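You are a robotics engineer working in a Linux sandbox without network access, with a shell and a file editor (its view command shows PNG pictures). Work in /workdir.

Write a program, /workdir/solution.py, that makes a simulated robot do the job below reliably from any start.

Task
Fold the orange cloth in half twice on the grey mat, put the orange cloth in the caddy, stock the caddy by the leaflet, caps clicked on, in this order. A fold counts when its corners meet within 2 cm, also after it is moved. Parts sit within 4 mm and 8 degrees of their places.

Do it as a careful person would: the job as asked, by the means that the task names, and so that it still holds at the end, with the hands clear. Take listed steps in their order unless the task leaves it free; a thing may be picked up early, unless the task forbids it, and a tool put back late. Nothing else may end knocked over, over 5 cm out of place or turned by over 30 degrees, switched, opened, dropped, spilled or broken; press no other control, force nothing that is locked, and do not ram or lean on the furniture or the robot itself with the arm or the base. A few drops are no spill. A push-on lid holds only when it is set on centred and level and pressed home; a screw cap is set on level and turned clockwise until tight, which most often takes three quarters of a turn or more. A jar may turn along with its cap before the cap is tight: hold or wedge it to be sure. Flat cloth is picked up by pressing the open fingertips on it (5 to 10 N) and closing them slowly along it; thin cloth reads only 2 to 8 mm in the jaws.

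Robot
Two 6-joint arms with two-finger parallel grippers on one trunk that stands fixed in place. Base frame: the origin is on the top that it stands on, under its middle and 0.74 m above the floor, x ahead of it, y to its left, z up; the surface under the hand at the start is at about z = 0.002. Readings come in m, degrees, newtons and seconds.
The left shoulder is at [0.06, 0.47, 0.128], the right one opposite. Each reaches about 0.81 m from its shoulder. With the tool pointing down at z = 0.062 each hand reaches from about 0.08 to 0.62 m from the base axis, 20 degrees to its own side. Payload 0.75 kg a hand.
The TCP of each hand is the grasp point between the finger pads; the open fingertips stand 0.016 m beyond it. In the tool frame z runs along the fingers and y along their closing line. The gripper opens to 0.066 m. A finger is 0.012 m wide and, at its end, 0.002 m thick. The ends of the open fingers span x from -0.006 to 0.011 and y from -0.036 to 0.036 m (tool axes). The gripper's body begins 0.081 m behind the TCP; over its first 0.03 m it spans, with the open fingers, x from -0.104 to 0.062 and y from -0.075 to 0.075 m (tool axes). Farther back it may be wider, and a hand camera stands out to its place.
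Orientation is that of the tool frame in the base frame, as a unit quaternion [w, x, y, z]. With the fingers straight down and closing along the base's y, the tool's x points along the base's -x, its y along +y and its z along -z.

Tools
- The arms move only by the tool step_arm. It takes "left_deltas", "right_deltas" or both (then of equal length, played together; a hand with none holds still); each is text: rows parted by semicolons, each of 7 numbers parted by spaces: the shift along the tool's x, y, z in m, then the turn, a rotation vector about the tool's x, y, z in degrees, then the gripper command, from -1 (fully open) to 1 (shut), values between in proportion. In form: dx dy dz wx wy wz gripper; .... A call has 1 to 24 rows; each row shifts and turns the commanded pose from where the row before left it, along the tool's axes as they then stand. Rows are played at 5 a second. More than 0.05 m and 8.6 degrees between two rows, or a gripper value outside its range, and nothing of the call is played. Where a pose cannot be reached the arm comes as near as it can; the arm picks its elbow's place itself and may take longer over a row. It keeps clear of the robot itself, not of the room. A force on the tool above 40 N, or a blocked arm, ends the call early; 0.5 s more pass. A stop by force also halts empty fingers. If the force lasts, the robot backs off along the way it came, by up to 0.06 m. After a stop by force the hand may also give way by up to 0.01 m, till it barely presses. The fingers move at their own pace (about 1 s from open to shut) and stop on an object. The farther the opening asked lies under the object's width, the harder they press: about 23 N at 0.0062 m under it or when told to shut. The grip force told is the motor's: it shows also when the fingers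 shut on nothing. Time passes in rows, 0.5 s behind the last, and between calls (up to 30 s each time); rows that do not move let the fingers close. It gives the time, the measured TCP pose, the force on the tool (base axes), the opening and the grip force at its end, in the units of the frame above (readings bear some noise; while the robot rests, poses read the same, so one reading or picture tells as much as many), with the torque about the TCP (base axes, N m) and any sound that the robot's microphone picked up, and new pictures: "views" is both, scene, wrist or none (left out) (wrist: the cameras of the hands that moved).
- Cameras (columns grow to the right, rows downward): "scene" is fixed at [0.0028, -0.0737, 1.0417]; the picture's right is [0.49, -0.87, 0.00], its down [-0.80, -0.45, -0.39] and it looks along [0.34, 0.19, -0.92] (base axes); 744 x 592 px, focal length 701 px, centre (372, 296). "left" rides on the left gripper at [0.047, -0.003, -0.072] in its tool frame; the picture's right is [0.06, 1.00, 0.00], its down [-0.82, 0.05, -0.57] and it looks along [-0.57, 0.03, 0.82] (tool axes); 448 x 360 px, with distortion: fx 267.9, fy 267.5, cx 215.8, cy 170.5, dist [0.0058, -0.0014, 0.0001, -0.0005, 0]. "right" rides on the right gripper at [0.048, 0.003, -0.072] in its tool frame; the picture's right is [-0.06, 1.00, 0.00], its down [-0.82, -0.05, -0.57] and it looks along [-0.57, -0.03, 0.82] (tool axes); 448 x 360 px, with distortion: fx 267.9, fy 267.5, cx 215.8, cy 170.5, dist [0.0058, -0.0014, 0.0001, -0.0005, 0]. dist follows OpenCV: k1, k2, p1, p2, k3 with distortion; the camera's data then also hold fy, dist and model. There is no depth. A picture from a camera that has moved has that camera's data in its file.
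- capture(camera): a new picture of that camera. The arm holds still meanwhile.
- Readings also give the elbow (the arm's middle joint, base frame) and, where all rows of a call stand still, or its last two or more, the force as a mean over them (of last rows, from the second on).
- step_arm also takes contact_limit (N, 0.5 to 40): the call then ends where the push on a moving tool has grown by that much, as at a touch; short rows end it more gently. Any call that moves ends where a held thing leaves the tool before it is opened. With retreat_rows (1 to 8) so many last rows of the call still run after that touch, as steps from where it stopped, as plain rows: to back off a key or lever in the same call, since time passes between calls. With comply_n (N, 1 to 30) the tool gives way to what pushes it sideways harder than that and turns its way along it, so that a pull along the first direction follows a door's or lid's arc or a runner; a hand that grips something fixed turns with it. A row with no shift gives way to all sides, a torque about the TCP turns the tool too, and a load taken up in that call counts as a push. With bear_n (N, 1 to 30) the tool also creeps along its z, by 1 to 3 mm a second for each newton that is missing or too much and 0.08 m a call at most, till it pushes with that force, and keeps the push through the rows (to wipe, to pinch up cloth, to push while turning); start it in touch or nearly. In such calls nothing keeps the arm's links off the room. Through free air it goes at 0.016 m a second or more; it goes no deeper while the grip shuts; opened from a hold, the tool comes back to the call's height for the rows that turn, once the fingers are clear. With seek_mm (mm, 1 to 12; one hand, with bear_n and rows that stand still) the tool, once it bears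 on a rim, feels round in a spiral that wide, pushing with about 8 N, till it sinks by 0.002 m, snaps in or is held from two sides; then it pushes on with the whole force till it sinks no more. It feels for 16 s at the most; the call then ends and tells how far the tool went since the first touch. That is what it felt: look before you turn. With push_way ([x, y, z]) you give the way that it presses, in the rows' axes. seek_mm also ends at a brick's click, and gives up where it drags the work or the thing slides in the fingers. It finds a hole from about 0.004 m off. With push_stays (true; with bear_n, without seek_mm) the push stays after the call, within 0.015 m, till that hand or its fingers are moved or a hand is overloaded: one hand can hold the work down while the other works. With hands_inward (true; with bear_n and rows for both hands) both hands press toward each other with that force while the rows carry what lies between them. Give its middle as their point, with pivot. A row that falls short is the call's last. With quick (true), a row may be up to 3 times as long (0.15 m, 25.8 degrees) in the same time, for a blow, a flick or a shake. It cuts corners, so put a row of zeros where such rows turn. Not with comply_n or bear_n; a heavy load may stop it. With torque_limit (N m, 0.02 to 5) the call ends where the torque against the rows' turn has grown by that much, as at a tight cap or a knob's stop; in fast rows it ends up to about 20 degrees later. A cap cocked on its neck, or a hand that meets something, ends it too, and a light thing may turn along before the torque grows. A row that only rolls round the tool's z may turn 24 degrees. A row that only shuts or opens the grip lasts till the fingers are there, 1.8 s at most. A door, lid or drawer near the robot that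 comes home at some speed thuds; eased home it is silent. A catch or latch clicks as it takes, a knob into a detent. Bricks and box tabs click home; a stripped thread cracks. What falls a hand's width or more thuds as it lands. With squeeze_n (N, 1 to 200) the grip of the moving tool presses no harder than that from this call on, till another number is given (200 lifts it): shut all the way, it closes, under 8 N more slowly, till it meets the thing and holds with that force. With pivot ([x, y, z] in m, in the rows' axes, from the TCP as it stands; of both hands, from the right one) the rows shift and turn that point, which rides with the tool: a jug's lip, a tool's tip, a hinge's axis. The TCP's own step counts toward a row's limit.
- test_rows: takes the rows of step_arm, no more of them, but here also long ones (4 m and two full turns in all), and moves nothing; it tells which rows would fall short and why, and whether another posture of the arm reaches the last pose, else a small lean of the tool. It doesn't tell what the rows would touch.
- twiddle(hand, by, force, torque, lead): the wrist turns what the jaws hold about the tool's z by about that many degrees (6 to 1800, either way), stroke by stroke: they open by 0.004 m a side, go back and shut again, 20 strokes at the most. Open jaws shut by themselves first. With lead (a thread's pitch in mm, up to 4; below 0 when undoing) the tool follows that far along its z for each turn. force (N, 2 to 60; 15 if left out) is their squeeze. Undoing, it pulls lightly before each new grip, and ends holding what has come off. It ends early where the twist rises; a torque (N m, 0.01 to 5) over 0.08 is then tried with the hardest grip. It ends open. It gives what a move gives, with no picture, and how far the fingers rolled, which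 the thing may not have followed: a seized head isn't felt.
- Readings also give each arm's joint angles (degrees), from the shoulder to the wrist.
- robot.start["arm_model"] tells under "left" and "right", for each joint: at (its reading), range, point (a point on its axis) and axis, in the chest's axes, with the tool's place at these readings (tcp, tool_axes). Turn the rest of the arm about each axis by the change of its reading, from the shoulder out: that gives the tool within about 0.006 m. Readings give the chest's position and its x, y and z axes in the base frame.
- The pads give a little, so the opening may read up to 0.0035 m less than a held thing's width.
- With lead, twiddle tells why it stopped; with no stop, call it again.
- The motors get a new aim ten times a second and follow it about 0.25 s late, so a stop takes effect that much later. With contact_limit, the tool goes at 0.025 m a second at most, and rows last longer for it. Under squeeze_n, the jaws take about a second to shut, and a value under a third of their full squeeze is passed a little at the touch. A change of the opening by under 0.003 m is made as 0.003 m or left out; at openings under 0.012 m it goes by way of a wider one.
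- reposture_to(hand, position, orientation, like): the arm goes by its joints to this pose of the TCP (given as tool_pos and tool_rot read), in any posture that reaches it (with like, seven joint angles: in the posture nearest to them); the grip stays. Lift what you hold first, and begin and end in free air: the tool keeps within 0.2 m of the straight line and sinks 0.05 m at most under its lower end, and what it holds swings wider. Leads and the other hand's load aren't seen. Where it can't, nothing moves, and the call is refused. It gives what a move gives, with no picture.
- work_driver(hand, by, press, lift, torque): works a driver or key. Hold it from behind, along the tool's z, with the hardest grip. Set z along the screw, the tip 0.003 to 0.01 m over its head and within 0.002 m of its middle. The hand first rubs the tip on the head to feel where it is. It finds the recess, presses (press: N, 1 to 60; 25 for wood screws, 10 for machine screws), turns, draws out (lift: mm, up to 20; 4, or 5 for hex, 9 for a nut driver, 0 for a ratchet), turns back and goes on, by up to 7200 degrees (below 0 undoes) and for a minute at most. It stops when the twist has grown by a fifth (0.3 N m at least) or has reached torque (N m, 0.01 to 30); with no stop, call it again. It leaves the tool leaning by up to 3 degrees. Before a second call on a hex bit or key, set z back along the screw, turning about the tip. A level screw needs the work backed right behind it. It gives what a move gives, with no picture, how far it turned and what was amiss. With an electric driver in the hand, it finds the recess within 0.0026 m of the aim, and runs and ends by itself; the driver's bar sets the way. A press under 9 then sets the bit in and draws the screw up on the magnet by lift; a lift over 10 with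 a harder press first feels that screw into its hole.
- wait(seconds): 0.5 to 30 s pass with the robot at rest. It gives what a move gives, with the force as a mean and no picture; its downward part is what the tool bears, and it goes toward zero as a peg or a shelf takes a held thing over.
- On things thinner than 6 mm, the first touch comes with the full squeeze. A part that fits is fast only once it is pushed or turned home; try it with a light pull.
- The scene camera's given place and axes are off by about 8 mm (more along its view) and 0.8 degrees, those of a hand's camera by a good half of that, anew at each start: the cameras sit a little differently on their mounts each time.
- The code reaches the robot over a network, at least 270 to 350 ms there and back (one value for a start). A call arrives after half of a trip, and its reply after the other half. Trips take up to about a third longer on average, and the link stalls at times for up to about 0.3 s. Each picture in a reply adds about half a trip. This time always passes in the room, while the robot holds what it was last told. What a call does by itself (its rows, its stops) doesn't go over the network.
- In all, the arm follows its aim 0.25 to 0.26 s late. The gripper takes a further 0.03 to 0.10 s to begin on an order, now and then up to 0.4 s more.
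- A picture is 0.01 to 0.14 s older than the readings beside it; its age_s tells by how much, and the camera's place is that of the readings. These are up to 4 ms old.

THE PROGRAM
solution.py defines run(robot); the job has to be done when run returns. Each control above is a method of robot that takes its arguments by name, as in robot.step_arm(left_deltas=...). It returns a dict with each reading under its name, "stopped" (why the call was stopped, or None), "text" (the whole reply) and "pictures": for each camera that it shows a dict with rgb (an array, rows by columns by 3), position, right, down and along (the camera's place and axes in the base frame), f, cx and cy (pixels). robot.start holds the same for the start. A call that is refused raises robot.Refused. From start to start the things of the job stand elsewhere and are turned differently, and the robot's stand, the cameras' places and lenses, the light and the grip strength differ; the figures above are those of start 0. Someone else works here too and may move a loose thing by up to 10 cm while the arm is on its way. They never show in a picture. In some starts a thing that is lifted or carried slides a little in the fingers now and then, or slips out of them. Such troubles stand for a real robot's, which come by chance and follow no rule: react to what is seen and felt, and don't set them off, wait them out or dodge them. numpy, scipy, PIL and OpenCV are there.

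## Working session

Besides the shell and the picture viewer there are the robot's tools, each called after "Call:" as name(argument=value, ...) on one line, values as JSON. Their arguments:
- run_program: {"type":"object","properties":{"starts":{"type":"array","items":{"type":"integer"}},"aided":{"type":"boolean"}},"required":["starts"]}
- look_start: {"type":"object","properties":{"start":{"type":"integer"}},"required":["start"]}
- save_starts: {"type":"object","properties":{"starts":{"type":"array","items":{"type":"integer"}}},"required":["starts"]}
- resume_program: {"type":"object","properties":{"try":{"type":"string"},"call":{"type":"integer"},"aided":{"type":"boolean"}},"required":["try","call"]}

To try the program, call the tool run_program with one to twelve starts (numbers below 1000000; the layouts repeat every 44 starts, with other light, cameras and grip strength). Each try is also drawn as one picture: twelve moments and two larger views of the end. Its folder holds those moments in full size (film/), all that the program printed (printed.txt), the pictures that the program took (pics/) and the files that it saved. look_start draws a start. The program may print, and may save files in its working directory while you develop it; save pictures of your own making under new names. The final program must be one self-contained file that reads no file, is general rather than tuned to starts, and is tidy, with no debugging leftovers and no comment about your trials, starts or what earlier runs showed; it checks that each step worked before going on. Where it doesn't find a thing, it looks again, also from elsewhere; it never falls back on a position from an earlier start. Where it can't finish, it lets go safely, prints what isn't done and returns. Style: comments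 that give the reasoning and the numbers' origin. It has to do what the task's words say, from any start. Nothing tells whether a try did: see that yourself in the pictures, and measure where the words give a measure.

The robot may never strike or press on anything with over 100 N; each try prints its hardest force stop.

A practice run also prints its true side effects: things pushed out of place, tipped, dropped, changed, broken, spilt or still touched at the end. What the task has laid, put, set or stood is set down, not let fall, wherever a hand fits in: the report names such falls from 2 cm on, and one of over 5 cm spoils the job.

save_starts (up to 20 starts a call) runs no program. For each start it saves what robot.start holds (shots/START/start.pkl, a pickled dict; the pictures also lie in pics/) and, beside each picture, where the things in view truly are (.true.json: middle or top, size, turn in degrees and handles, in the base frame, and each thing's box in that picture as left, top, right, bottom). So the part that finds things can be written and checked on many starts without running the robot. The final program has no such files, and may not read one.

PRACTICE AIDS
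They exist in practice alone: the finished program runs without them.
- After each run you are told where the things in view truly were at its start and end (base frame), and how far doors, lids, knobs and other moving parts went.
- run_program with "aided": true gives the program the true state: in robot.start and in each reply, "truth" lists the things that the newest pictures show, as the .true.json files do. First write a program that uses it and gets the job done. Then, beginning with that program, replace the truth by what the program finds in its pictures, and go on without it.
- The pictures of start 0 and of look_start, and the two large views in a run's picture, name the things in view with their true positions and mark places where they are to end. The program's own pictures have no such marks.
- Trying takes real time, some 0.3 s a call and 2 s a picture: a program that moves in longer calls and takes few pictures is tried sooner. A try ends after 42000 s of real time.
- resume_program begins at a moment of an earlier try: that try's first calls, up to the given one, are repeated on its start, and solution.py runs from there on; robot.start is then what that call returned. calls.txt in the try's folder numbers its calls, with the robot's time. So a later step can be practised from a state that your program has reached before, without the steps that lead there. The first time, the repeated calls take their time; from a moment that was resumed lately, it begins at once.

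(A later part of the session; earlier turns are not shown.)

```bash
cd /workdir; cat src/h_stock.py src/i_run.py
```

```text
# ---------------------------------------------------------------------------------------------
# Stocking the caddy
# ---------------------------------------------------------------------------------------------

HAND = "left"       # the parts and the caddy stand on its side
# The leaflet's steps after the cloth: (part, socket, what it goes on, its foot's height on that).
LEAFLET = (("bottle", 0, None, 0), ("blue cap", 0, "bottle", 0.072), ("blower", 1, None, 0),
           ("tube", 2, None, 0), ("black cap", 2, "tube", 0.068),
           ("pot", 3, None, 0), ("lid", 3, "pot", 0.036))
PADS = np.array([0.0, 0.0, 0.009])    # where the pads meet a part, in the tool frame


class Mishap(Exception):
    """The hand has lost its part or has met something."""


def left_view(arms, room, load=None):
    """The hand's picture, with a note of where parts cover it."""
    view = arms.view(HAND)
    view.covered = covers(view, room, room.feet)
    if load:
        view.covered |= load.part.cover(view, load.pose(view.tool))
    view.covered = grow(view.covered, 3)
    return view


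def left_views(arms, room, poses, load=None):
    views = []
    for pose in poses:
        travel(arms, {HAND: pose}, look=True)
        views.append(left_view(arms, room, load))
    return views


def note_parts(room, views, names):
    """Find these parts anew, the striking ones first."""
    for name in names:
        room.feet.pop(name, None)
    for name in (name for name in PARTS if name in names):
        foot = find_part(room, name, views)
        if foot is not None:
            room.feet[name] = foot


def find_loose(arms, room, views):
    """Find all loose parts in these views; for what stays missing, look from other sides."""
    loose = [name for name in PARTS if name not in room.stocked]
    note_parts(room, views, loose)
    missing = [name for name in loose if name not in room.feet]
    if missing:
        views = views + left_views(arms, room, ELSEWHERE)
        note_parts(room, views, missing)
    dbg("found", {n: (f[:2] * 1e3).round().astype(int).tolist() for n, f in room.feet.items()})  #DBG
    return views


def look_round(arms, room):
    arms.jaws[HAND] = FULL_OPENING
    return find_loose(arms, room, seek_caddy(arms, room))


def seek_caddy(arms, room, load=None):
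    views = []
    for poses in ([pair[HAND] for pair in SURVEY], ELSEWHERE):
        views += left_views(arms, room, poses, load)
        if caddy_in_place(room.world, views) or find_caddy(room.world, views):
            return views
    raise Trouble("the caddy was not found")


def best_yaw(room, tip, opening, skip, wanted=0):
    """The turn of the upright hand that leaves it most room, as far as that matters."""
    outward = heading(tip - SHOULDER[HAND])

    def cost(turn):
        poses = [tip_pose(at_height(tip, z), (outward + turn, 0, 0)) for z in (tip[2], SAFE_Z)]
        return (abs(turn - wanted) / 20 + 3000 * max(0, 0.02 - room.clearance(poses[0], opening, skip))
                + max(strain(HAND, pose) for pose in poses))
    return outward + min(range(-150, 151, 10), key=cost)


def holds(arms, part):
    # The pads give by up to 0.0035 and the rubber bulb by some more.
    return arms.opening(HAND) > 2 * part.radius - 0.009


class Load:
    """A part in the fingers. own is its pose in the tool frame, with x toward the camera."""

    def __init__(self, arms, name, foot):
        self.arms, self.name, self.part, self.origin = arms, name, PARTS[name], foot
        p, R = arms.pose(HAND)
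        self.own = R.T @ (foot - p) * [1, 0, 1], np.diag([1.0, -1.0, -1.0])
        self.grasped = self.own[0][0]

    def check(self):
        if not holds(self.arms, self.part):
            raise Mishap

    def pose(self, tool):
        return tool[0] + tool[1] @ self.own[0], tool[1] @ self.own[1]

    def height_over(self, place):
        return self.pose(self.arms.pose(HAND))[0][2] - place[2]

    def mend(self, tool, foot):
        """Take up where the foot was seen. The grasp explains 2 mm; for more it has swung on the pads."""
        own = (foot - tool[0]) @ tool[1]
        swing = own[0] - np.clip(own[0], self.grasped - 0.002, self.grasped + 0.002)
        self.own = own, rot_y(np.degrees(swing / (own - PADS)[2])) @ np.diag([1.0, -1.0, -1.0])

    def tool_for(self, foot, yaw):
        """The tool pose that has the part upright with its foot here."""
        R = tool_rot(yaw)
        R = rot(np.degrees(np.cross(R @ self.own[1][:, 2], UP))) @ R
        return foot - R @ self.own[0], R


def descend(arms, pose, heights):
    """Down to the pose by stages. Each mends the last one's miss without turning a joint back."""
    return all(arms.move(HAND, (pose[0] + UP * h, pose[1]), step=0.012, rest=1) for h in heights)


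def confirm(room, name, view):
    """The foot of a part as this view has it, if it stands about where it is expected, or None."""
    part, free, expected = PARTS[name], [unhidden(view, room, name)], room.parts()[name]
    pose = part.fit([view], upright(expected), STANDING, free)
    dbg("see", name, ((pose[0] - expected) * 1e3).round(1), np.round(part.likeness([view], pose, free)[0], 2)); dbg_part(view, [(name, pose)], "over " + name)  #DBG
    if part.likeness([view], pose, free)[0] > 0.4:
        return at_height(pose[0], expected[2])
    room.misses.append((name, expected))
    return None


def pick_up(arms, room, name):
    """Take hold of a standing part from above. Gives its Load, or None if it has to be sought."""
    part = PARTS[name]
    opening = min(2 * part.radius + 0.018, FULL_OPENING)

    def over(height, back=0.0):
        return tip_pose(room.feet[name] - toward(yaw) * back + UP * height, (yaw, 0, 0))

    # Things get moved, so it and the tall parts round it are looked at before the hand goes down.
    yaw = best_yaw(room, room.feet[name] + UP * part.grip, opening, (name,))
    arms.jaws[HAND] = FULL_OPENING
    view, = left_views(arms, room, [over(0.18, 0.04)])
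    for other in ("blower", "tube", "pot", "bottle"):
        found = find_part(room, other, [view]) if other in room.feet else None
        if found is not None and norm(found - room.feet[other]) > 0.015:
            return None
    found = confirm(room, name, view)
    if found is None:
        return None
    room.feet[name], arms.jaws[HAND] = found, opening
    if not arms.move(HAND, over(0.15), over(part.height + 0.012), look=True):
        return None
    found = confirm(room, name, arms.view(HAND))
    if found is None:
        return None
    room.feet[name] = found
    if not descend(arms, over(part.grip), (0.008, 0)):
        if "robot's body" in arms.reply["text"]:    # only a leaning hand fits in there
            arms.move(HAND, over(part.height + 0.012))
            stand_up(arms, room, name, upright(room.feet.pop(name)))
        return None
    arms.set_jaws({HAND: 0}, look=True, squeeze_n=part.squeeze)
    load = Load(arms, name, found)
    dbg("grip", name, arms.opening(HAND), arms.reply["left_grasp_force"], (load.own[0] * 1e3).round(1)); dbg_held(arms, load)  #DBG
    if not holds(arms, part):
        arms.set_jaws({HAND: opening})
        room.misses.append((name, found))
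        return None
    del room.feet[name]
    return load


def arc_middle(view, centre, radius, image):
    """The middle of a level circle, from the falling edge along its side toward the camera, or None."""
    outward = np.array([toward(heading(view.at - centre) + a) for a in range(-64, 65, 8)])
    for span in (7, 4, 3):
        points = centre + radius * outward
        i, found, _ = view.find_edges(points, np.cross(UP, outward), outward, image, span, 0.25)
        if len(i) < 11:
            return None
        beyond = norm(view.on_plane(found, centre[2]) - centre) - radius
        fit = least_squares(lambda shift: outward[i, :2] @ shift - beyond, [0, 0], loss="cauchy", f_scale=3e-4)
        centre = centre + [*fit.x, 0]
    return centre


def take_aim(arms, room, load, own, rim, skip, turn):
    """Bring a part over its place. Gives that place as the arm has to aim at it and the hand's yaw."""
    world, part = room.world, load.part
    for _ in range(3):
        yaw = best_yaw(room, world.point("caddy", own) + UP * (part.grip + 0.008), 2 * part.radius + 0.01, skip, turn)
        p, R = load.tool_for(world.point("caddy", own), yaw)
        view, = left_views(arms, room, [(at_height(p, SAFE_Z), R)], load)
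        load.check()
        if caddy_in_place(world, [view]):
            break
        seek_caddy(arms, room, load)
    else:
        raise Trouble("the caddy does not stay in its place")
    p, R = load.tool_for(world.point("caddy", own), yaw)
    arms.move(HAND, (at_height(p, SAFE_Z), R), (p + UP * (rim + 0.018), R), look=True)
    load.check()
    view = left_view(arms, room, load)
    caddy_in_place(world, [view], CLOSE)
    return view.for_arm(world.point("caddy", own)), yaw


def feel_about(arms, load, aim, yaw, count, pitch):
    """Tool poses for so many tries round the aim, each with the part lifted clear over it first.

    The play of a fit is finer than the arm's aim. The tries follow a sunflower's spiral.
    """
    for k in range(count):
        p, R = load.tool_for(aim + pitch * np.sqrt(k) * toward(137.5 * k), yaw)
        height = load.height_over(aim)
        if k:
            arms.push(HAND, shifted(arms, HAND, UP * 0.005), rows=2)
        arms.move(HAND, (p + UP * (height + (0.003 if k else -0.002)), R), rest=1)
        load.check()
        yield p, R


def sink(arms, load, aim, pose, heights):
    """Lower a part by stages for as long as it follows, so that it meets a rim with a few N only."""
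    for height in heights:
        way = load.height_over(aim) - height
        if way > 0.002:
            arms.push(HAND, (pose[0] + UP * height, pose[1]), rows=2 + int(way / 0.006))
            dbg_at(arms, load, aim)  #DBG
        if load.height_over(aim) > height + 0.0025:
            return False
    return True


def set_in(arms, room, load, socket, aim, yaw, pitch):
    """One try at lowering a part into its socket, which leaves it half a mm of play all round."""
    # Held a little away from the camera, the foot leaves a dark gap to the socket's rim that shows where both are.
    for back in (0.002, 0.005):
        p, R = load.tool_for(aim + toward(yaw) * back, yaw)
        arms.move(HAND, (p + UP * (SOCKET_DEPTH + 0.012), R), (p + UP * (SOCKET_DEPTH + 0.006), R), step=0.006, look=True)
        load.check()
        view = arms.view(HAND)
        mouth, foot = room.world.point("caddy", SOCKETS[socket]), load.pose(view.tool)[0]
        level = np.exp(view.light)
        level /= np.median(level[view.teal()])
        seen = arc_middle(view, mouth, SOCKET_RADII[socket], -level), arc_middle(view, foot, load.part.profile[0, 1], level)
        dbg("gap", [None if a is None else ((a - b) @ R * 1e3)[:2].round(1).tolist() for a, b in zip(seen, (mouth, foot))]); dbg_held(arms, load, SOCKETS[socket])  #DBG
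        if all(middle is not None for middle in seen):
            aim = view.for_arm(seen[0] - UP * SOCKET_DEPTH)
            load.mend(view.tool, seen[1])
            break
    for p, R in feel_about(arms, load, aim, yaw, 5, pitch):
        if sink(arms, load, aim, (p, R), SOCKET_DEPTH - np.array([0.003, 0.007])):
            arms.push(HAND, (p, R), 3)
            dbg_at(arms, load, aim, 3)  #DBG
            # A part that has slid down between the fingers meets the floor that much sooner.
            if load.height_over(aim) < 0.008:
                return True
    return False


def press_on(arms, load, aim, yaw, rim, pitch):
    """One try at pressing a cap home, which is heard as a snap."""
    descend(arms, load.tool_for(aim, yaw), (rim + 0.009, rim + 0.003))
    snaps = arms.snaps
    for k, (p, R) in enumerate(feel_about(arms, load, aim, yaw, 10, pitch)):
        # Half a mm off, a cap stops on the neck's bead, 4 to 9 mm high; much force there would twist it.
        # One that has slid in the fingers only seems to stop there, so a fair push is tried now and then.
        if sink(arms, load, aim, (p, R), (max(rim - 0.005, 0.004), 0.004, 0)) or k % 3 == 2:
            for force in (8, 13, 18, 23, 28, 33):
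                short = load.height_over(aim)
                if arms.snaps > snaps or (short > 0.003 and force > 18):
                    break
                arms.push(HAND, (p + UP * short, R), force, 2)
                dbg_at(arms, load, aim, force)  #DBG
        if arms.snaps > snaps:
            return True
    return False


def put_in(arms, room, load, socket, under, seat):
    """Set a part in its socket or press a cap on. Says whether it got home."""
    part = load.part
    own = SOCKETS[socket] + UP * (seat - SOCKET_DEPTH)
    rim = PARTS[under].height - seat if under else SOCKET_DEPTH
    for pitch, turn in ((0.0007, 0), (0.001, -50)):     # another posture has other errors
        aim, yaw = take_aim(arms, room, load, own, rim, (under,), turn)
        if under:
            home = press_on(arms, load, aim, yaw, rim, pitch)
        else:
            home = set_in(arms, room, load, socket, aim, yaw, pitch)
        arms.push(HAND, arms.pose(HAND), rows=2)
        if home:
            arms.set_jaws({HAND: 2 * part.radius + 0.01}, rows=2)
            room.stocked[load.name] = own
        arms.move(HAND, shifted(arms, HAND, UP * (part.height - part.grip + 0.02)), step=0.012)
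        if home:
            return True
    return False


def put_back(arms, room, load):
    """Stand a part where it came from. A new grasp mends whatever it did in the fingers."""
    part = load.part
    opening = min(2 * part.radius + 0.018, FULL_OPENING)
    p, R = load.tool_for(load.origin, best_yaw(room, load.origin + UP * part.grip, opening, ()))
    travel(arms, {HAND: (p + UP * 0.015, R)})
    sink(arms, load, load.origin, (p, R), (0.008, 0.003, -0.002))
    arms.set_jaws({HAND: opening}, rows=4)
    room.feet[load.name] = load.origin
    arms.move(HAND, shifted(arms, HAND, UP * (part.height - part.grip + 0.02)), step=0.012)


# The hand can't lie flat on the table, so it turns a part by leaning from one side to the other. At these
# leans its camera and its housing stay 0.01 over the top; by the last 4 degrees a part rights itself.
TURN_LEANS = (48, -38)
HINGE = np.array([0.002, 0.0, 0.009])     # the point between the pads that it leans about


def hinged(point, yaw, lean):
    R = tool_rot(yaw, lean)
    return point - R @ HINGE, R


def turning_place(room, near):
    """A spot and a yaw where there is room to lean both ways with a part. It shows best on the wood."""
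    hand = np.vstack([BODY_POINTS[::3], finger_points(FULL_OPENING)[::9]])

    def off_mat(spot):
        return (np.abs(room.world.own("mat", spot)[:2]) - MAT_HALF).max()

    def cost(choice):
        spot, yaw = choice
        poses = [hinged(spot + UP * 0.01, yaw, lean) for lean in np.linspace(*TURN_LEANS, 5)]
        leaps = np.abs(np.diff([inverse(HAND, *pose) for pose in poses], axis=0))
        if leaps.max() > 45 or not all(reachable(HAND, *pose, margin=12) for pose in poses):
            return np.inf
        clear = min(room.distance(p + hand @ R.T).min() for p, R in poses)
        roomy = min(clear, 0.04) + min(room.distance(spot[None])[0], 0.09)
        return 0.1 * norm(spot - near) + 0.2 * (off_mat(spot) < 0) - roomy if clear > 0.008 else np.inf

    spots = [np.array([x, y, 0]) for x in np.arange(0.02, 0.5, 0.04) for y in np.arange(-0.08, 0.6, 0.04)]
    spots = [spot for spot in spots if room.on_table(spot) and room.on_table(spot + [0, 0.07, 0])
             and min(room.distance(spot[None])[0], abs(off_mat(spot))) > 0.035]
    choice = min(itertools.product(spots, range(0, 360, 30)), key=cost, default=None)
    if choice is None or cost(choice) == np.inf:
        raise Trouble("there is no room to stand a fallen part up")
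    return choice


def stand_up(arms, room, name, pose):
    """Take a part to a roomy spot, and stand it up if it lies on its side or stands on its head. Gives that spot."""
    part, axis = PARTS[name], pose[1][:, 2]
    loose = min(2 * part.radius + 0.014, FULL_OPENING)
    on_end, on_side = max(part.middle, 0.009), part.radius      # heights of the grip
    if abs(axis[2]) < 0.7:
        heights, yaws = (on_side, on_end), (heading(-axis), heading(axis))
    else:
        heights, yaws = (on_end,) if axis[2] > 0 else (on_end, on_side, on_end), range(0, 360, 15)
    middle = at_height(pose[0] + axis * on_end, heights[0])

    def cost(angles):
        return (abs(angles[1]) / 2 + max(strain(HAND, hinged(middle + UP * h, *angles)) for h in (0, 0.05))
                + 3000 * max(0, 0.01 - room.clearance(hinged(middle, *angles), loose)))

    yaw, lean = min(itertools.product(yaws, range(-30, 31, 10)), key=cost)
    if cost((yaw, lean)) > 150:
        raise Trouble(f"the {name} is where the hand can't take it")
    # Swinging the tips forward raises the end that points ahead.
    first, last = TURN_LEANS[::-1] if toward(yaw) @ axis > 0.5 else TURN_LEANS
    spot, spot_yaw = turning_place(room, at_height(middle, 0))
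    dbg("stand", name, len(heights), int(yaw), lean, first, spot, spot_yaw)  #DBG

    def at(height, lean):
        return hinged(spot + UP * height, spot_yaw, lean)

    def expect(done):
        if not done:
            arms.set_jaws({HAND: loose}, rows=2)
            raise Mishap

    def grip():
        expect(arms.set_jaws({HAND: 0}, squeeze_n=part.squeeze) and holds(arms, part))

    def set_down(height, lean):
        expect(descend(arms, at(height + 0.002, lean), (0.008, 0)) and holds(arms, part))
        arms.set_jaws({HAND: loose}, rows=4)

    arms.jaws[HAND] = loose
    expect(travel(arms, {HAND: hinged(middle + UP * 0.045, yaw, lean)}))
    expect(arms.move(HAND, hinged(middle, yaw, lean), step=0.005, rest=1, contact_limit=20))
    grip()
    expect(travel(arms, {HAND: at(heights[0] + 0.03, lean)}))
    set_down(heights[0], lean)
    for before, after in itertools.pairwise(heights):
        # The loosened fingers keep it from rolling away while they go round it.
        expect(arms.move(HAND, *(at(before + 0.001, angle) for angle in np.linspace(lean, first, 9)[1:]), rest=1))
        grip()
        clear = np.hypot(on_end, on_side) + 0.012
        expect(arms.move(HAND, *(at(clear, angle) for angle in np.linspace(first, last, 9)), step=0.012))
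        set_down(after, last)
        lean = last
    arms.move(HAND, shifted(arms, HAND, UP * (part.height - on_end + 0.03)), step=0.012)
    return spot


def look_closely(arms, room, place, turn):
    """Views from up to four sides, with the fingertips over all that is tall."""
    arms.jaws[HAND] = FULL_OPENING
    poses = check_poses(HAND, place + UP * 0.015, turn + np.array([-135, -45, 45, 135]), (-10,) * 4, 0.18)
    return left_views(arms, room, poses or check_poses(HAND, place, (-20, 20), (15, 15), 0.18))


def recover(arms, room, name, views, near, turn):
    """Find a part that may have fallen near this place, and leave it standing on its foot."""
    part = PARTS[name]
    room.feet.pop(name, None)
    pose = find_fallen(room, name, views, near)[1]
    place = pose and at_height(pose[0] + pose[1][:, 2] * part.middle, 0)
    for _ in range(3 if pose else 0):      # which end of a lying cap is open shows only once it stands
        score, pose = find_fallen(room, name, look_closely(arms, room, place, turn), place, [place])
        dbg("fallen", name, place, round(score, 2), pose and pose[1][:, 2], dbg_truth(SH[name]))  #DBG
        if score < 0.15 * room.trust(name, place):
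            break
        if pose[1][2, 2] > 0.7:
            room.feet[name] = at_height(pose[0], 0)
            return
        place, views = stand_up(arms, room, name, pose), []
    note_parts(room, views, [name])


def stock(arms, room, name, place):
    dbg_tag(name); dbg_save("pre" + name.replace(" ", ""), arms, feet=room.feet, stocked=room.stocked)  #DBG
    near, may_have_fallen = room.world.point("caddy", SOCKETS[0]), False
    for attempt in range(6):
        load = None
        try:
            if attempt or name not in room.feet:
                views = look_round(arms, room)
            if may_have_fallen or attempt > 1:
                recover(arms, room, name, views, at_height(near, 0), 30 * (attempt % 3 - 1))
            if name not in room.feet:
                continue
            load = pick_up(arms, room, name)
            if load and put_in(arms, room, load, *place):
                dbg_result(arms, room, name)  #DBG
                return
            if load:
                put_back(arms, room, load)
        except Mishap:
            pass
        except Exception:
            if load:
                put_back(arms, room, load)
            raise
        near, may_have_fallen = arms.tip(HAND), bool(load)
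        dbg_lost(arms, name, load)  #DBG
    raise Trouble(f"the {name} is not in its place")
# ---------------------------------------------------------------------------------------------
# The job
# ---------------------------------------------------------------------------------------------

def withdraw(arms):
    """Open both hands, which hold nothing aloft, and take them clear."""
    arms.set_jaws({side: max(0.026, min(arms.opening(side) + 0.012, FULL_OPENING)) for side in SHOULDER}, rows=2)
    travel(arms, PARKED)


def run(robot):
    arms = Arms(robot, World())
    room, to_do = Room(arms.world), ["cloth", *(step[0] for step in LEAFLET)]
    try:
        views = survey(arms)
        dbg_save("survey", arms)  #DBG
        find_loose(arms, room, [view for view in views if view.side == HAND][:len(SURVEY)])
        fold_and_stow(arms, room)
        to_do.remove("cloth")
        look_round(arms, room)
        for name, *place in LEAFLET:
            stock(arms, room, name, place)
            to_do.remove(name)
    except Exception as reason:     # whatever it is, the hands still have to let go and get clear
        dbg(traceback.format_exc())  #DBG
        print(f"Not done: {', '.join(to_do)} ({reason}).")
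    withdraw(arms)
```

```bash
cd /workdir; cat src/c_arm.py; cat dev/x64.py; cat dev/t34.py
```

```text
# ---------------------------------------------------------------------------------------------
# Moving the arms
# ---------------------------------------------------------------------------------------------

ROWS_PER_CALL = 24
ROW_TURN = 6.0      # of the 8.6 degrees that a row may turn; the rest is room for the trailing
TRAVEL = 0.03       # m a row (0.15 m/s) in free air
GIVE = 0.2          # degrees that a joint's reading lags for each N m, measured against the table
SAFE_Z = 0.19       # the fingertips then clear the tallest part, 0.118, with a cap in them


def trailing(side, joints, way):
    """How far each joint's command lies ahead of its reading; way (-1 to 1) is how it last turned.

    Measured in free air: the friction has a fixed part and one that grows with the load, and the
    shoulder also droops under the load.
    """
    load = gravity_torque(side, joints)
    friction = np.array([0.12, 0.15, 0.1, 0.12, 0.12, 0.12]) + np.array([0, 0.1, 0.07, 0, 0, 0]) * np.abs(load)
    return way * friction - np.array([0, 0.17, 0, 0, 0, 0]) * load


class Arms:
    """Both arms, addressed in true poses.

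    Rows are steps from the last command, which is never told. It is taken to lie ahead of the
    joint readings by the trailing, so each move also makes up for what the one before fell short.
    """

    def __init__(self, robot, world):
        self.robot, self.world, self.reply = robot, world, robot.start
        self.way = {side: np.zeros(6) for side in SHOULDER}
        self.snaps = 0      # heard so far
        self.lead = {}      # of a command that was left beyond something firm
        self.jaws = {side: self.opening(side) for side in SHOULDER}

    def joints(self, side):
        return inverse(side, *read_pose(self.reply, side))

    def pose(self, side):
        return self.world.tool_pose(side, self.joints(side))

    def tip(self, side):
        p, R = self.pose(side)
        return p + R @ TIP

    def opening(self, side):
        return self.reply[side + "_opening"]

    def straight(self):
        """The arms whose elbow is about straight, which reads 11 degrees, or bent backward."""
        return [side for side in SHOULDER if self.reply[side + "_joint angles"][3] < 15]

    def told(self, side):
        """The joint readings that the last command would give in free air."""
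        return self.joints(side) + self.lead.get(side, 0)

    def play(self, tracks, look=False, tied=False, **options):
        """Run equally long tracks of (joint readings, opening), one per hand, as rows.

        Says whether they ran to their end. What hands fall short that are tied to something is
        not made up for: that would wind the soft arms up, and they would spring when let go.
        """
        steps = [self.steps(side, track) for side, track in tracks.items()]
        rows = []
        for together in zip(*steps):    # a step that is too long for one row is split
            parts = 1 + int(max(max(norm(shift) / 0.049, norm(turn) / 8.5) for shift, turn, _ in together))
            rows += [[" ".join(f"{v:.6f}" for v in (*shift @ rot(turn * k / parts) / parts, *turn / parts, grip))
                      for shift, turn, grip in together] for k in range(parts)]
        for first in range(0, len(rows), ROWS_PER_CALL):
            lines = zip(*rows[first:first + ROWS_PER_CALL])
            last = first + ROWS_PER_CALL >= len(rows)
            self.reply = self.robot.step_arm(**{side + "_deltas": "; ".join(own) for side, own in zip(tracks, lines)},
                                             views="wrist" if look and last else "none", **options)
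            self.snaps += "snap" in self.reply["text"]
            dbg_move(self, {s: t[first:first + ROWS_PER_CALL] or t for s, t in tracks.items()}, options)  #DBG
            if self.reply["stopped"] or "out of reach" in self.reply["text"]:
                return False
        if tied:
            self.lead.update({side: track[-1][0] - self.joints(side) for side, track in tracks.items()})
        return True

    def steps(self, side, track):
        """(shift, turn, gripper command) from each command of the track to the next."""
        before, steps = self.told(side), []
        self.lead.pop(side, None)
        p0, R0 = forward(side, before + trailing(side, before, self.way[side]))[:2]
        for joints, self.jaws[side] in track:
            # A joint that is asked for a tenth of a degree or more counts as turning that way.
            self.way[side] = np.clip(self.way[side] + 20 * (joints - before), -1, 1)
            p, R = forward(side, joints + trailing(side, joints, self.way[side]))[:2]
            steps.append((R0.T @ (p - p0), rotvec(R0.T @ R), np.clip(1 - 2 * self.jaws[side] / FULL_OPENING, -1, 1)))
            before, p0, R0 = joints, p, R
        return steps

    def track(self, routes, step):
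        """Tracks along routes of poses; the hands pass their n-th poses at the same time."""
        tracks = {side: [] for side in routes}
        here = {side: self.world.tool_pose(side, self.told(side)) for side in routes}
        *_, last = legs = list(zip(*routes.values()))
        for leg in legs:
            count = 0 if leg is not last else 1
            for side, end in zip(routes, leg):
                swing, roll = swing_and_roll(side, here[side], end)
                count = max(count, norm(end[0] - here[side][0]) / step, np.hypot(norm(swing), roll) / ROW_TURN)
            count = int(np.ceil(count - 1e-3))
            for side, end in zip(routes, leg):
                poses = between(side, here[side], end, np.linspace(0, 1, count + 1)[1:])
                tracks[side] += [(self.world.joints_for(side, pose), self.jaws[side]) for pose in poses]
                here[side] = end
        return tracks

    def move_all(self, routes, step=TRAVEL, rest=0, look=False, **options):
        tracks = self.track(routes, step)
        # A picture is up to 0.14 s older than its readings, so the hand rests a row before it.
        rest = max(rest, int(look))
        return self.play({side: t + t[-1:] * rest for side, t in tracks.items()}, look, **options)

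    def move(self, side, *route, **options):
        return self.move_all({side: route}, **options)

    def set_jaws(self, openings, rows=1, look=False, **options):
        tracks = {side: [(self.joints(side), o)
                         for o in np.linspace(self.jaws[side], opening, rows + 1)[1:]]
                  for side, opening in openings.items()}
        return self.play(tracks, look, **options)

    def settle(self, poses, within=0.001, tries=3):
        """Move again till the fingertips lie this close to where the poses put them."""
        for _ in range(tries):
            off = {side: [pose] for side, pose in poses.items()
                   if norm(self.tip(side) - pose[0] - pose[1] @ TIP) > within}
            if off:
                self.move_all(off, rest=1)

    def push(self, side, pose, force=0.0, rows=4):
        """Go to a pose that may be blocked, and press down on it with this force.

        Each joint is led by its own share of the load. A command that merely lies lower would
        tilt the soft arm and drag the work sideways.
        """
        start, end = self.told(side), self.world.joints_for(side, pose)
        end = end - GIVE * force * jacobian(side, end)[2]
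        track = [(joints, self.jaws[side]) for joints in np.linspace(start, end, rows + 1)[1:]]
        self.play({side: track + track[-1:]}, tied=True)

    def reposture(self, side, pose):
        joints = self.world.joints_for(side, pose)
        p, R = forward(side, joints)[:2]
        self.reply = self.robot.reposture_to(hand=side, position=p.tolist(), like=np.insert(joints, 2, 0).tolist(),
                                             orientation=np.roll(Rotation.from_matrix(R).as_quat(), 1).tolist())
        dbg("## BEND", side, self.reply[side + "_joint angles"][3])  #DBG

    def view(self, side):
        """The hand's picture at the end of the last move, or a new one."""
        if side not in self.reply.get("pictures", {}):
            self.reply = {**self.reply, "pictures": self.robot.capture(camera=side)["pictures"]}
        return View(self.reply, side, self.world)

    def look(self, poses):
        self.move_all({side: [pose] for side, pose in poses.items()}, look=True)
        return [self.view(side) for side in poses]


# ---------------------------------------------------------------------------------------------
# The first look round
# ---------------------------------------------------------------------------------------------

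def survey_pose(x, y, yaw):
    return np.array([x, y, 0.27]), tool_rot(yaw, -12)


# Places over the table from which the cameras cover all that the hands can reach. The fingers hide
# the lower corners of a picture, so the views overlap and turn.
SURVEY = [{"left": survey_pose(*left), "right": survey_pose(*right)} for left, right in (
    ((0.33, 0.42, 0), (0.27, -0.16, 10)), ((0.30, 0.24, 0), (0.25, -0.30, 40)),
    ((0.33, 0.20, -50), (0.36, -0.34, 90)), ((0.27, 0.32, -110), (0.20, -0.22, -10)),
    ((0.30, 0.42, -150), (0.40, -0.26, 130)), ((0.42, 0.36, -120), (0.30, -0.22, 60)))]
ELSEWHERE = [survey_pose(*place) for place in (
    (0.26, 0.50, 20), (0.40, 0.46, -60), (0.38, 0.24, 60), (0.28, 0.16, 40), (0.22, 0.14, -60),
    (0.26, 0.10, -140), (0.16, 0.24, -150), (0.24, 0.30, 170))]
PARKED = {"left": (np.array([0.30, 0.36, 0.27]), tool_rot(-20)),
          "right": (np.array([0.28, -0.44, 0.27]), tool_rot(20))}


def check_poses(side, target, turns, leans, height):
    """Reachable poses that look at the target from several sides."""
    outward = heading(target - SHOULDER[side])
    poses = [looking_at(target, outward + turn, lean, height) for turn, lean in zip(turns, leans)]
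    return [pose for pose in poses if reachable(side, *pose) and pose[0][0] < 0.45]


def survey(arms):
    """Find the mat and the caddy, and calibrate both arms on them. Gives the views."""
    world = arms.world
    arms.jaws.update(dict.fromkeys(SHOULDER, FULL_OPENING))
    travel(arms, SURVEY[0])
    if arms.straight():
        raise Trouble("an elbow is stuck")
    views = [view for poses in SURVEY for view in arms.look(poses)]
    for side in SHOULDER:
        own = [view for view in views if view.side == side]
        world.mounts[side] = (np.mean([v.given_mount[0] for v in own], 0),
                              Rotation.from_matrix([v.given_mount[1] for v in own]).mean().as_matrix())
        world.learn_cast(own)
    world.adjust(views, ("fingers",), WIDE)

    for thing, find, sides in (("mat", find_mat, ("right", "left")), ("caddy", find_caddy, ("left",))):
        if not find(world, [view for view in views if view.side in sides]):
            views += [view for pose in ELSEWHERE for view in arms.look({"left": pose, "right": PARKED["right"]})]
            if not find(world, [view for view in views if view.side in sides]):
                raise Trouble(f"the {thing} was not found")
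    world.adjust(views, ("mat", "caddy"), WIDE, keep=False)

    # Lower and leaning postures, like those of the work, pin the joints' zeros down.
    middle = world.pose("mat")[0]
    for offset, turns, leans in (((0.12, 0.1), (-25, 25), (25, 10)), ((-0.1, 0.1), (-70, 0, 70), (0, 20, 0)),
                                 ((0.1, -0.1), (-40, 40), (-15, 15))):
        for pose in check_poses("right", middle + [*offset, 0], turns, leans, 0.16):
            views += arms.look({"right": pose})
    arms.move("right", PARKED["right"])
    for target, turns, leans in ((world.point("caddy", SOCKETS.mean(0)), (-100, -35, 35, 100), (0, -15, 0, 0)),
                                 (middle + [-0.05, 0.13, 0], (-20, 15), (15, 30)),
                                 (middle + [0.08, 0.08, 0], (0,), (35,))):
        for pose in check_poses("left", target, turns, leans, 0.18):
            views += arms.look({"left": pose})
    arms.move("left", PARKED["left"])
    world.adjust(views, ("mat", "caddy"), WIDE)
    return views
def true_pairs(arms):
    f=dbg_shift(arms);c=np.array([f(q) for q in dbg_truth('orange cloth')['own_corners']])[REL['k']];return {'far':(c[0],c[1]),'near':(c[3],c[2])}
def corner_view(arms,room,corner,way,tag):
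    arms.jaws['right']=FULL_OPENING
    for k,(lean,h) in enumerate(((-12,.045),(10,.045))):
        poses=(looking_at(corner+toward(way)*.012,way+t,lean,h) for t in (0,-10,10,-20,20,-30,30))
        pose=next((p for p in poses if reachable('right',*p) and room.clearance(p,FULL_OPENING)>.012),None)
        if not pose:continue
        arms.move('right',*([(pose[0]+UP*.015,pose[1])] if not k else []),pose,look=True);dbg_snap(arms,tag+str(k));LOG[-1][1]['_end']=(tag,k,corner,way,true_pairs(arms)[tag])
def even_up(arms,room):
    sheet=look_at_cloth(arms);dbg_look(arms,sheet,1)
    if not .48<sheet.area<.62:return
    frame=sheet.frame(FOLD_WAY)+UP*MAT_TOP;along,across=strip_axes(frame);dbg_rel(arms,'start',heading(across))
    ends={'far':(frame[2],along),'near':(frame[1],-along)};good=0
    for k in range(8):
        end=['far','near'][k%2];corner,inw=ends[end]
        corner_view(arms,room,corner,heading(across+inw),end)
        up,lo=true_pairs(arms)[end];d=at_height(lo-up,0)+across*.002
        if True:
            good+=1
            if good==2:break
            continue
        good=0;tip=at_height(up+(across+inw)*.02,CLOTH_Z)
        st=best_stance(room,{'right':[(abs(t)/3,tip,(heading(across+inw)+t,l,0)) for t in range(-60,61,20) for l in LEANS]},0,(0,.05))
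        rub(arms,'right',st['right'],0,2,d*1.25+unit(d)*.002);dbg_rel(arms,end)
def main(robot):
    arms = Arms(robot, World());room=Room(arms.world);views = survey(arms);dbg_save("survey", arms)
    find_loose(arms, room, [view for view in views if view.side == HAND][:len(SURVEY)])
    if dbg_name().endswith('_28'):
        for name, *place in LEAFLET:stock(arms, room, name, place)
        return
    sheet = flatten(arms, room, itertools.count())
    sheet = carry_out(arms, room, sheet, fold_first, is_flat, lambda s:dbg('## OK' if is_strip(s) else '## STOP strip') or .45<s.area<.62);MORE[0]=1
    sheet = carry_out(arms, room, sheet, fold_second, is_strip, is_packet)
    MORE[0]=0
    carry_out(arms, room, sheet, stow, is_packet, lambda stowed: is_stowed(stowed, room.world))
"""crease's place between the left fingers in the come-down view"""
import sys,glob,pickle,re,ast;sys.path.insert(0,'dev')
import lib;from lib import *
lib.dbg=lambda *a:None
def load(d):
    L=pickle.load(open(d+'/log.pkl','rb'));w=World();vars(w).update(pickle.load(open(sorted(glob.glob(d+'/state_strip*'))[0],'rb'))[1]);return L,w
def view(L,w,i,side):
    r=dict(L[i][1]);r['pictures']={side:{**r['pictures'][side],'rgb':cv2.imdecode(r['pictures'][side]['png'],1)}}
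    w.state=next(x['_state'] for _,x in L[i::-1] if '_state' in x);return View(r,side,w)
if __name__=='__main__':
  for d in sorted(sum((glob.glob('runs/%s*'%a) for a in sys.argv[1:]),[])):
    if not glob.glob(d+'/state_strip*') or not glob.glob(d+'/log.pkl'):continue
    L,w=load(d);T=open(d+'/dbg.txt').read().split('\n')
    for k,l in enumerate(T):
        if not l.startswith('rel start') or not T[k+1].startswith('theta'):continue
        try:x,y,yaw,lean,bank=ast.literal_eval(T[k+2][5:])[0]['l']
        except Exception:continue
        j=next(j for j in range(k,len(T)) if T[j].startswith('still'));v=view(L,w,int(T[j-1].split()[0]),'left')
        tip=np.array([x,y,6])/1e3;o=np.arange(-.03,.03,.0005);e=[]
        for b in (-.006,0,.006,.012,.024):
            c=sample(v.orange(),v.pixels(tip-toward(-4)*b+o[:,None]*toward(86)),0,False)>0;e.append(o[c].max()*1e3 if c.any() else np.nan)
        R={}
        for m in T[k:]:
            if m.startswith('rel'):R.setdefault(m.split()[1],np.array(ast.literal_eval(m[m.index('[['):m.index(']]')+2])))
            if m.startswith('sheet'):break
        f=lambda t:(R[t][0]-R[t][1])[0] if t in R else None
        print(d[5:].replace('start',''),lean,bank,np.round(e).tolist(),f('start'),f('shut'),f('laid'),re.search('MIS (\d+)',m) and re.search('MIS (\d+)',m)[1])
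```

```bash
cd /workdir; cat src/f_sheet.py; grep -n "PARTS = " -A32 src/e_find.py
```

```text
# ---------------------------------------------------------------------------------------------
# Seeing the cloth
# ---------------------------------------------------------------------------------------------

SIDE = 0.278        # of the cloth, as it measures lying flat
CLOTH_Z = 0.004     # the top of one layer on the mat


class Sheet:
    """The cloth's outline as the views show it at the height of an edge that lies on the mat."""

    @classmethod
    def seen_in(cls, views, middle, z=CLOTH_Z):
        """The largest orange thing round this place, or None."""
        grid = Map(middle - 0.36, middle + 0.36, 0.001)
        seen = [view.sees(grid.points(z)) for view in views]
        share, light = (sum(grid.warp(view, image, z)[0] * own for view, image, own in zip(views, images, seen))
                        / np.maximum(np.sum(seen, 0), 1)
                        for images in ([view.orange() for view in views], [view.light for view in views]))
        found = blobs(share > 0.5, 5000)
        dbg_views(views)  #DBG
        return cls(grid, ndimage.binary_fill_holes(found[0]), share, light, np.any(seen, 0)) if found else None

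    def __init__(self, grid, mask, share, light, seen):
        self.grid, self.mask, self.share, self.light, self.seen = grid, mask, share, light, seen
        self.unseen = np.sum(grow(mask, 3) & ~seen)
        self.area = self.mask.sum() * self.grid.cell ** 2 / SIDE ** 2
        self.middle = self.grid.to_table(np.argwhere(self.mask).mean(0)[::-1], 0)
        rim = max(cv2.findContours(self.mask.astype(np.uint8), cv2.RETR_EXTERNAL, cv2.CHAIN_APPROX_NONE)[0], key=len)
        self.yaw = cv2.minAreaRect(rim)[2]
        # The outline runs anticlockwise, with a point for each mm.
        rim = ndimage.gaussian_filter1d(rim[::-1, 0].astype(float), 1, 0, mode="wrap")
        run = np.r_[0, np.cumsum(norm(np.diff(rim, axis=0)))]
        self.rim = self.grid.to_table(np.stack([np.interp(np.arange(run[-1]), run, c) for c in rim.T], 1), 0)

    def taut(self):
        """The same with its hollows bridged, as where a hem bows up between its corners."""
        hull = cv2.convexHull(cv2.findNonZero(self.mask.astype(np.uint8)))
        mask = cv2.fillConvexPoly(np.zeros(self.mask.shape, np.uint8), hull, 1) > 0
        return Sheet(self.grid, mask, self.share, self.light, self.seen)

    def furrows(self):
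        """The square mm of dark lines on its face, as a wavy or tangled top layer casts them."""
        face = ndimage.distance_transform_edt(self.mask) > 18     # the layers' own edges lie nearer to the outline
        return np.sum((ndimage.grey_closing(self.light, 15) - self.light)[face] > 0.15)

    def border(self, way):
        """The straight line along the side that faces about this way, as (point, outward heading)."""
        way += wrap(self.yaw - way, 90)
        offsets = self.rim - self.middle
        out, along = offsets @ toward(way), offsets @ toward(way + 90)
        keep = (out > 0) & (np.abs(along) < 0.75 * np.abs(along).max())
        fit = least_squares(lambda line: line[0] + line[1] * along[keep] - out[keep], [np.median(out[keep]), 0],
                            loss="cauchy", f_scale=0.001).x
        return self.middle + toward(way) * fit[0], way - np.degrees(np.arctan(fit[1]))

    def frame(self, way):
        """Where the four borders meet, anticlockwise from the corner ahead and to the left."""
        lines = [self.border(way + 90 * k) for k in range(4)]
        normals = np.array([toward(h)[:2] for _, h in lines])
        reach = np.array([p @ toward(h) for p, h in lines])
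        return np.array([at_height(np.linalg.solve(normals[[k, k - 3]], reach[[k, k - 3]]), 0) for k in range(4)])

    def shape(self, way):
        """The frame's sides, and how far each of its corners lies off the outline."""
        frame = self.frame(way)
        return norm(frame - np.roll(frame, -1, 0)), np.array([norm(self.nearest(p) - p) for p in frame])

    def shift_in(self, view, near):
        """How a close view has the straight edge at this place shifted, or None if it is not there."""
        along = unit(np.roll(self.rim, -3, 0) - np.roll(self.rim, 3, 0))
        points = self.rim + UP * CLOTH_Z
        keep = np.flatnonzero((norm(self.rim - at_height(near, 0)) < 0.05) & view.sees(points))[::2]
        points, outward = points[keep], np.cross(along[keep], UP)
        i, found, _ = view.find_edges(points, along[keep], outward, -view.tealness, 18, 0.15)
        beyond = ((view.on_plane(found, CLOTH_Z) - points[i]) * outward[i]).sum(1)
        if len(i) == 0 or np.sum(np.abs(beyond - np.median(beyond)) < 0.003) < 0.35 * len(keep):
            return None
        dbg("shift %.1f" % (np.median(beyond) * 1e3), np.sum(np.abs(beyond - np.median(beyond)) < 0.003), len(keep))  #DBG
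        return unit(outward.sum(0)) * np.median(beyond)

    def still_in(self, view, near):
        """Whether a close view has most of the cloth round this place where it was."""
        points = self.grid.points(CLOTH_Z)[::2, ::2]
        inside = grow(self.mask, -5)[::2, ::2] & (norm(points - near) < 0.035) & view.sees(points)
        orange = sample(view.orange(), view.pixels(points[inside]), 0, False) > 0
        dbg("still", orange.sum(), inside.sum())  #DBG
        return orange.sum() >= 0.6 * inside.sum()

    def nearest(self, p):
        return self.rim[np.argmin(norm(self.rim - at_height(p, 0)))]

    def edge(self, p, way):
        """Where a line from p leaves the cloth, as a mean over the width of a pinch."""
        offsets = self.rim - at_height(p, 0)
        near = (np.abs(offsets @ toward(way + 90)) < 0.016) & (offsets @ toward(way) > 0)
        return at_height(p, 0) + toward(way) * np.median(offsets[near] @ toward(way))

    def peaks(self):
        """Points of the outline that may be corners: (doubt, index in the outline, inward heading).

        A corner that lies free is sharp, square and at the same place in all views; the end of a
        fold is blunter, and as it stands higher the views disagree about it.
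        """
        def chords(mm):
            return [unit(np.roll(self.rim, -sign * mm, 0) - self.rim) for sign in (1, -1)]

        def angles(mm):
            ahead, behind = chords(mm)
            return np.degrees(np.arctan2(np.cross(ahead, behind)[:, 2], (ahead * behind).sum(1))) % 360

        fine, mid, coarse = angles(5), angles(11), angles(22)
        disputed = ndimage.uniform_filter(4 * self.share * (1 - self.share), 21)
        result = []
        for k in np.flatnonzero((mid == ndimage.minimum_filter1d(mid, 31, mode="wrap")) & (mid < 145)):
            doubt = max(0, fine[k] - 105) + abs(mid[k] - 92) / 2 + abs(coarse[k] - 88) / 2
            doubt += 200 * sample(disputed, self.grid.to_cells(self.rim[k:k + 1]))[0]
            result.append((doubt, k, heading(sum(chords(22))[k])))
        return sorted(result)

    def hems(self):
        """Pairs of peaks that may be the ends of one hem, as (doubt, [(corner, along the hem, across it)] * 2).

        Between neighbouring corners the outline is no longer than the hem and winds little; on
        its way to the opposite corner it has to get round a third one.
        """
        ways = np.roll(self.rim, -8, 0) - np.roll(self.rim, 8, 0)
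        ways = np.degrees(np.arctan2(ways[:, 1], ways[:, 0]))
        winding = np.abs(wrap(np.roll(ways, -1) - ways))
        result = []
        for (doubt, i, inward), (other_doubt, j, other_inward) in itertools.permutations(self.peaks()[:8], 2):
            between_them = np.arange(i, i + (j - i) % len(self.rim)) % len(self.rim)
            chord = self.rim[j] - self.rim[i]
            if 0.1 < norm(chord) < SIDE + 0.012 and len(between_them) < 0.55 * len(self.rim):
                ends = (self.rim[i], inward - 45, inward + 45), (self.rim[j], other_inward + 45, other_inward - 45)
                askew = abs(wrap(ends[0][1] - heading(chord))) + abs(wrap(ends[1][1] - heading(-chord)))
                doubts = (doubt, other_doubt, askew / 6, winding[between_them[18:-18]].sum() / 5,
                          max(0, len(between_them) - 1000 * SIDE) / 2, 300 * max(0, 0.18 - norm(chord)))
                dbg_hem(ends, doubts)  #DBG
                result.append((sum(doubts), ends))
        return sorted(result, key=lambda hem: hem[0])


def caddy_side(world):
    """How far right the caddy reaches."""
    return world.point("caddy", box_points(BLOCK[0], TRAY[1], 1))[:, 1].min()


def work_place(world):
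    """Where the cloth is spread: as far left as the mat, the caddy and the right hand's reach allow."""
    x, y, _ = world.pose("mat")[0]
    return np.array([x - 0.035, min(0.03, y + MAT_HALF[0] - 0.004, caddy_side(world) - 0.02) - SIDE / 2 - 0.016, 0])


def look_at_cloth(arms, caddy_first=False):
    """Three views from nearly straight above, turned so that the fingers hide different parts.

    If they miss some of the cloth, more are added from round about.
    """
    arms.jaws.update(dict.fromkeys(SHOULDER, FULL_OPENING))
    place, tray, views = work_place(arms.world), arms.world.point("caddy", TRAY_MIDDLE), []
    on_mat = [("right", place + [*offset, 0]) for offset in ((0.03, 0), (0.03, 0.1), (0, -0.12), (-0.08, 0.03))]
    at_caddy = [("left", tray + [*offset, 0]) for offset in ((0, 0), (-0.1, -0.08))]
    for side, target in at_caddy + on_mat if caddy_first else on_mat + at_caddy:
        others, fresh = {other: PARKED[other] for other in SHOULDER if other != side}, []
        for turn in (60, 0, -60):
            poses = (looking_at(target, heading(target - SHOULDER[side]) + turn, lean, 0.245) for lean in (-20, -10, 0))
            pose = next((pose for pose in poses if reachable(side, *pose)), None)
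            if pose:
                travel(arms, {side: pose, **({} if fresh else others)}, look=True)
                fresh.append(arms.view(side))
        arms.world.adjust(fresh, ("mat", "caddy"), CLOSE)
        views += fresh
        sheet = views and Sheet.seen_in(views, target)
        if sheet and sheet.unseen < 150:
            break
    if not sheet:
        raise Trouble("the cloth was not found")
    return sheet
158:PARTS = {
159-    "blower": Part([(0, 20.5), (26, 21), (40, 23.2), (50, 23.3), (60, 20.8), (70, 16.5), (81, 6)],
160-                   [(23.5, 74), (10, 118)], (31, 10), is_red, lambda v: -v.tealness, [(55, 22, 15, is_red)]),
161-    "tube": Part([(0, 12.5), (67, 12.5), (77, 9.5)], [(12.5, 79)], (39, 200),
162-                 is_yellow, lambda v: v.tealness + v.warmth, [(55, 11, 30, is_yellow)], tuft=is_white),
163-    "pot": Part([(0, 17), (36, 17), (44, 14.5)], [(17, 44)], (24, 200),
164-                is_green, lambda v: v.tealness, [(44, 7, 89, is_lime)]),
165-    "blue cap": Part([(0, 12), (29, 11.7)], [(12, 29)], (7, 200), is_blue, lambda v: -v.warmth, [(29, 6, 89, is_blue)]),
166-    "bottle": Part([(0, 15.8), (66, 15.8), (74, 11.5), (85, 9)], [(16, 74), (10, 96)], (40, 200),
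167-                   lambda v: is_white(v) | is_bluish(v), lambda v: -v.warmth,
168-                   [(51, 15.8, 0, is_blue), (72, 12.5, 30, is_white)]),
169-    "lid": Part([(0, 18), (15, 17.7)], [(18, 15)], (3.5, 200), is_green, lambda v: v.tealness, [(15, 11, 89, is_green)]),
170-    "black cap": Part([(0, 13), (17, 12.7)], [(13, 17)], (4, 200), is_dark, lambda v: -v.light, [(17, 7, 89, is_black)])}
171-STANDING = np.r_[15, 15, 0.3, 0.01, 0.01, 0.01]
172-LYING = np.r_[2, 15, 15, 15, 2, 0.01]
173-LIKE_ENOUGH = 0.25
174-
175-
176-def upright(foot):
177-    return np.asarray(foot, float), np.eye(3)
178-
179-
180-def lying(part, middle, way):
181-    """The pose of a part on its side, with its top toward this heading and its x axis down."""
182-    R = rot_z(way) @ rot_y(90)
183-    return at_height(middle, part.radius) - R[:, 2] * part.middle, R
184-
185-
186-def covers(view, room, but=()):
187-    masks = [PARTS[name].cover(view, upright(foot)) for name, foot in room.parts().items() if name not in but]
188-    return np.any([np.zeros(view.shape, bool), *masks], 0)
189-
190-
```

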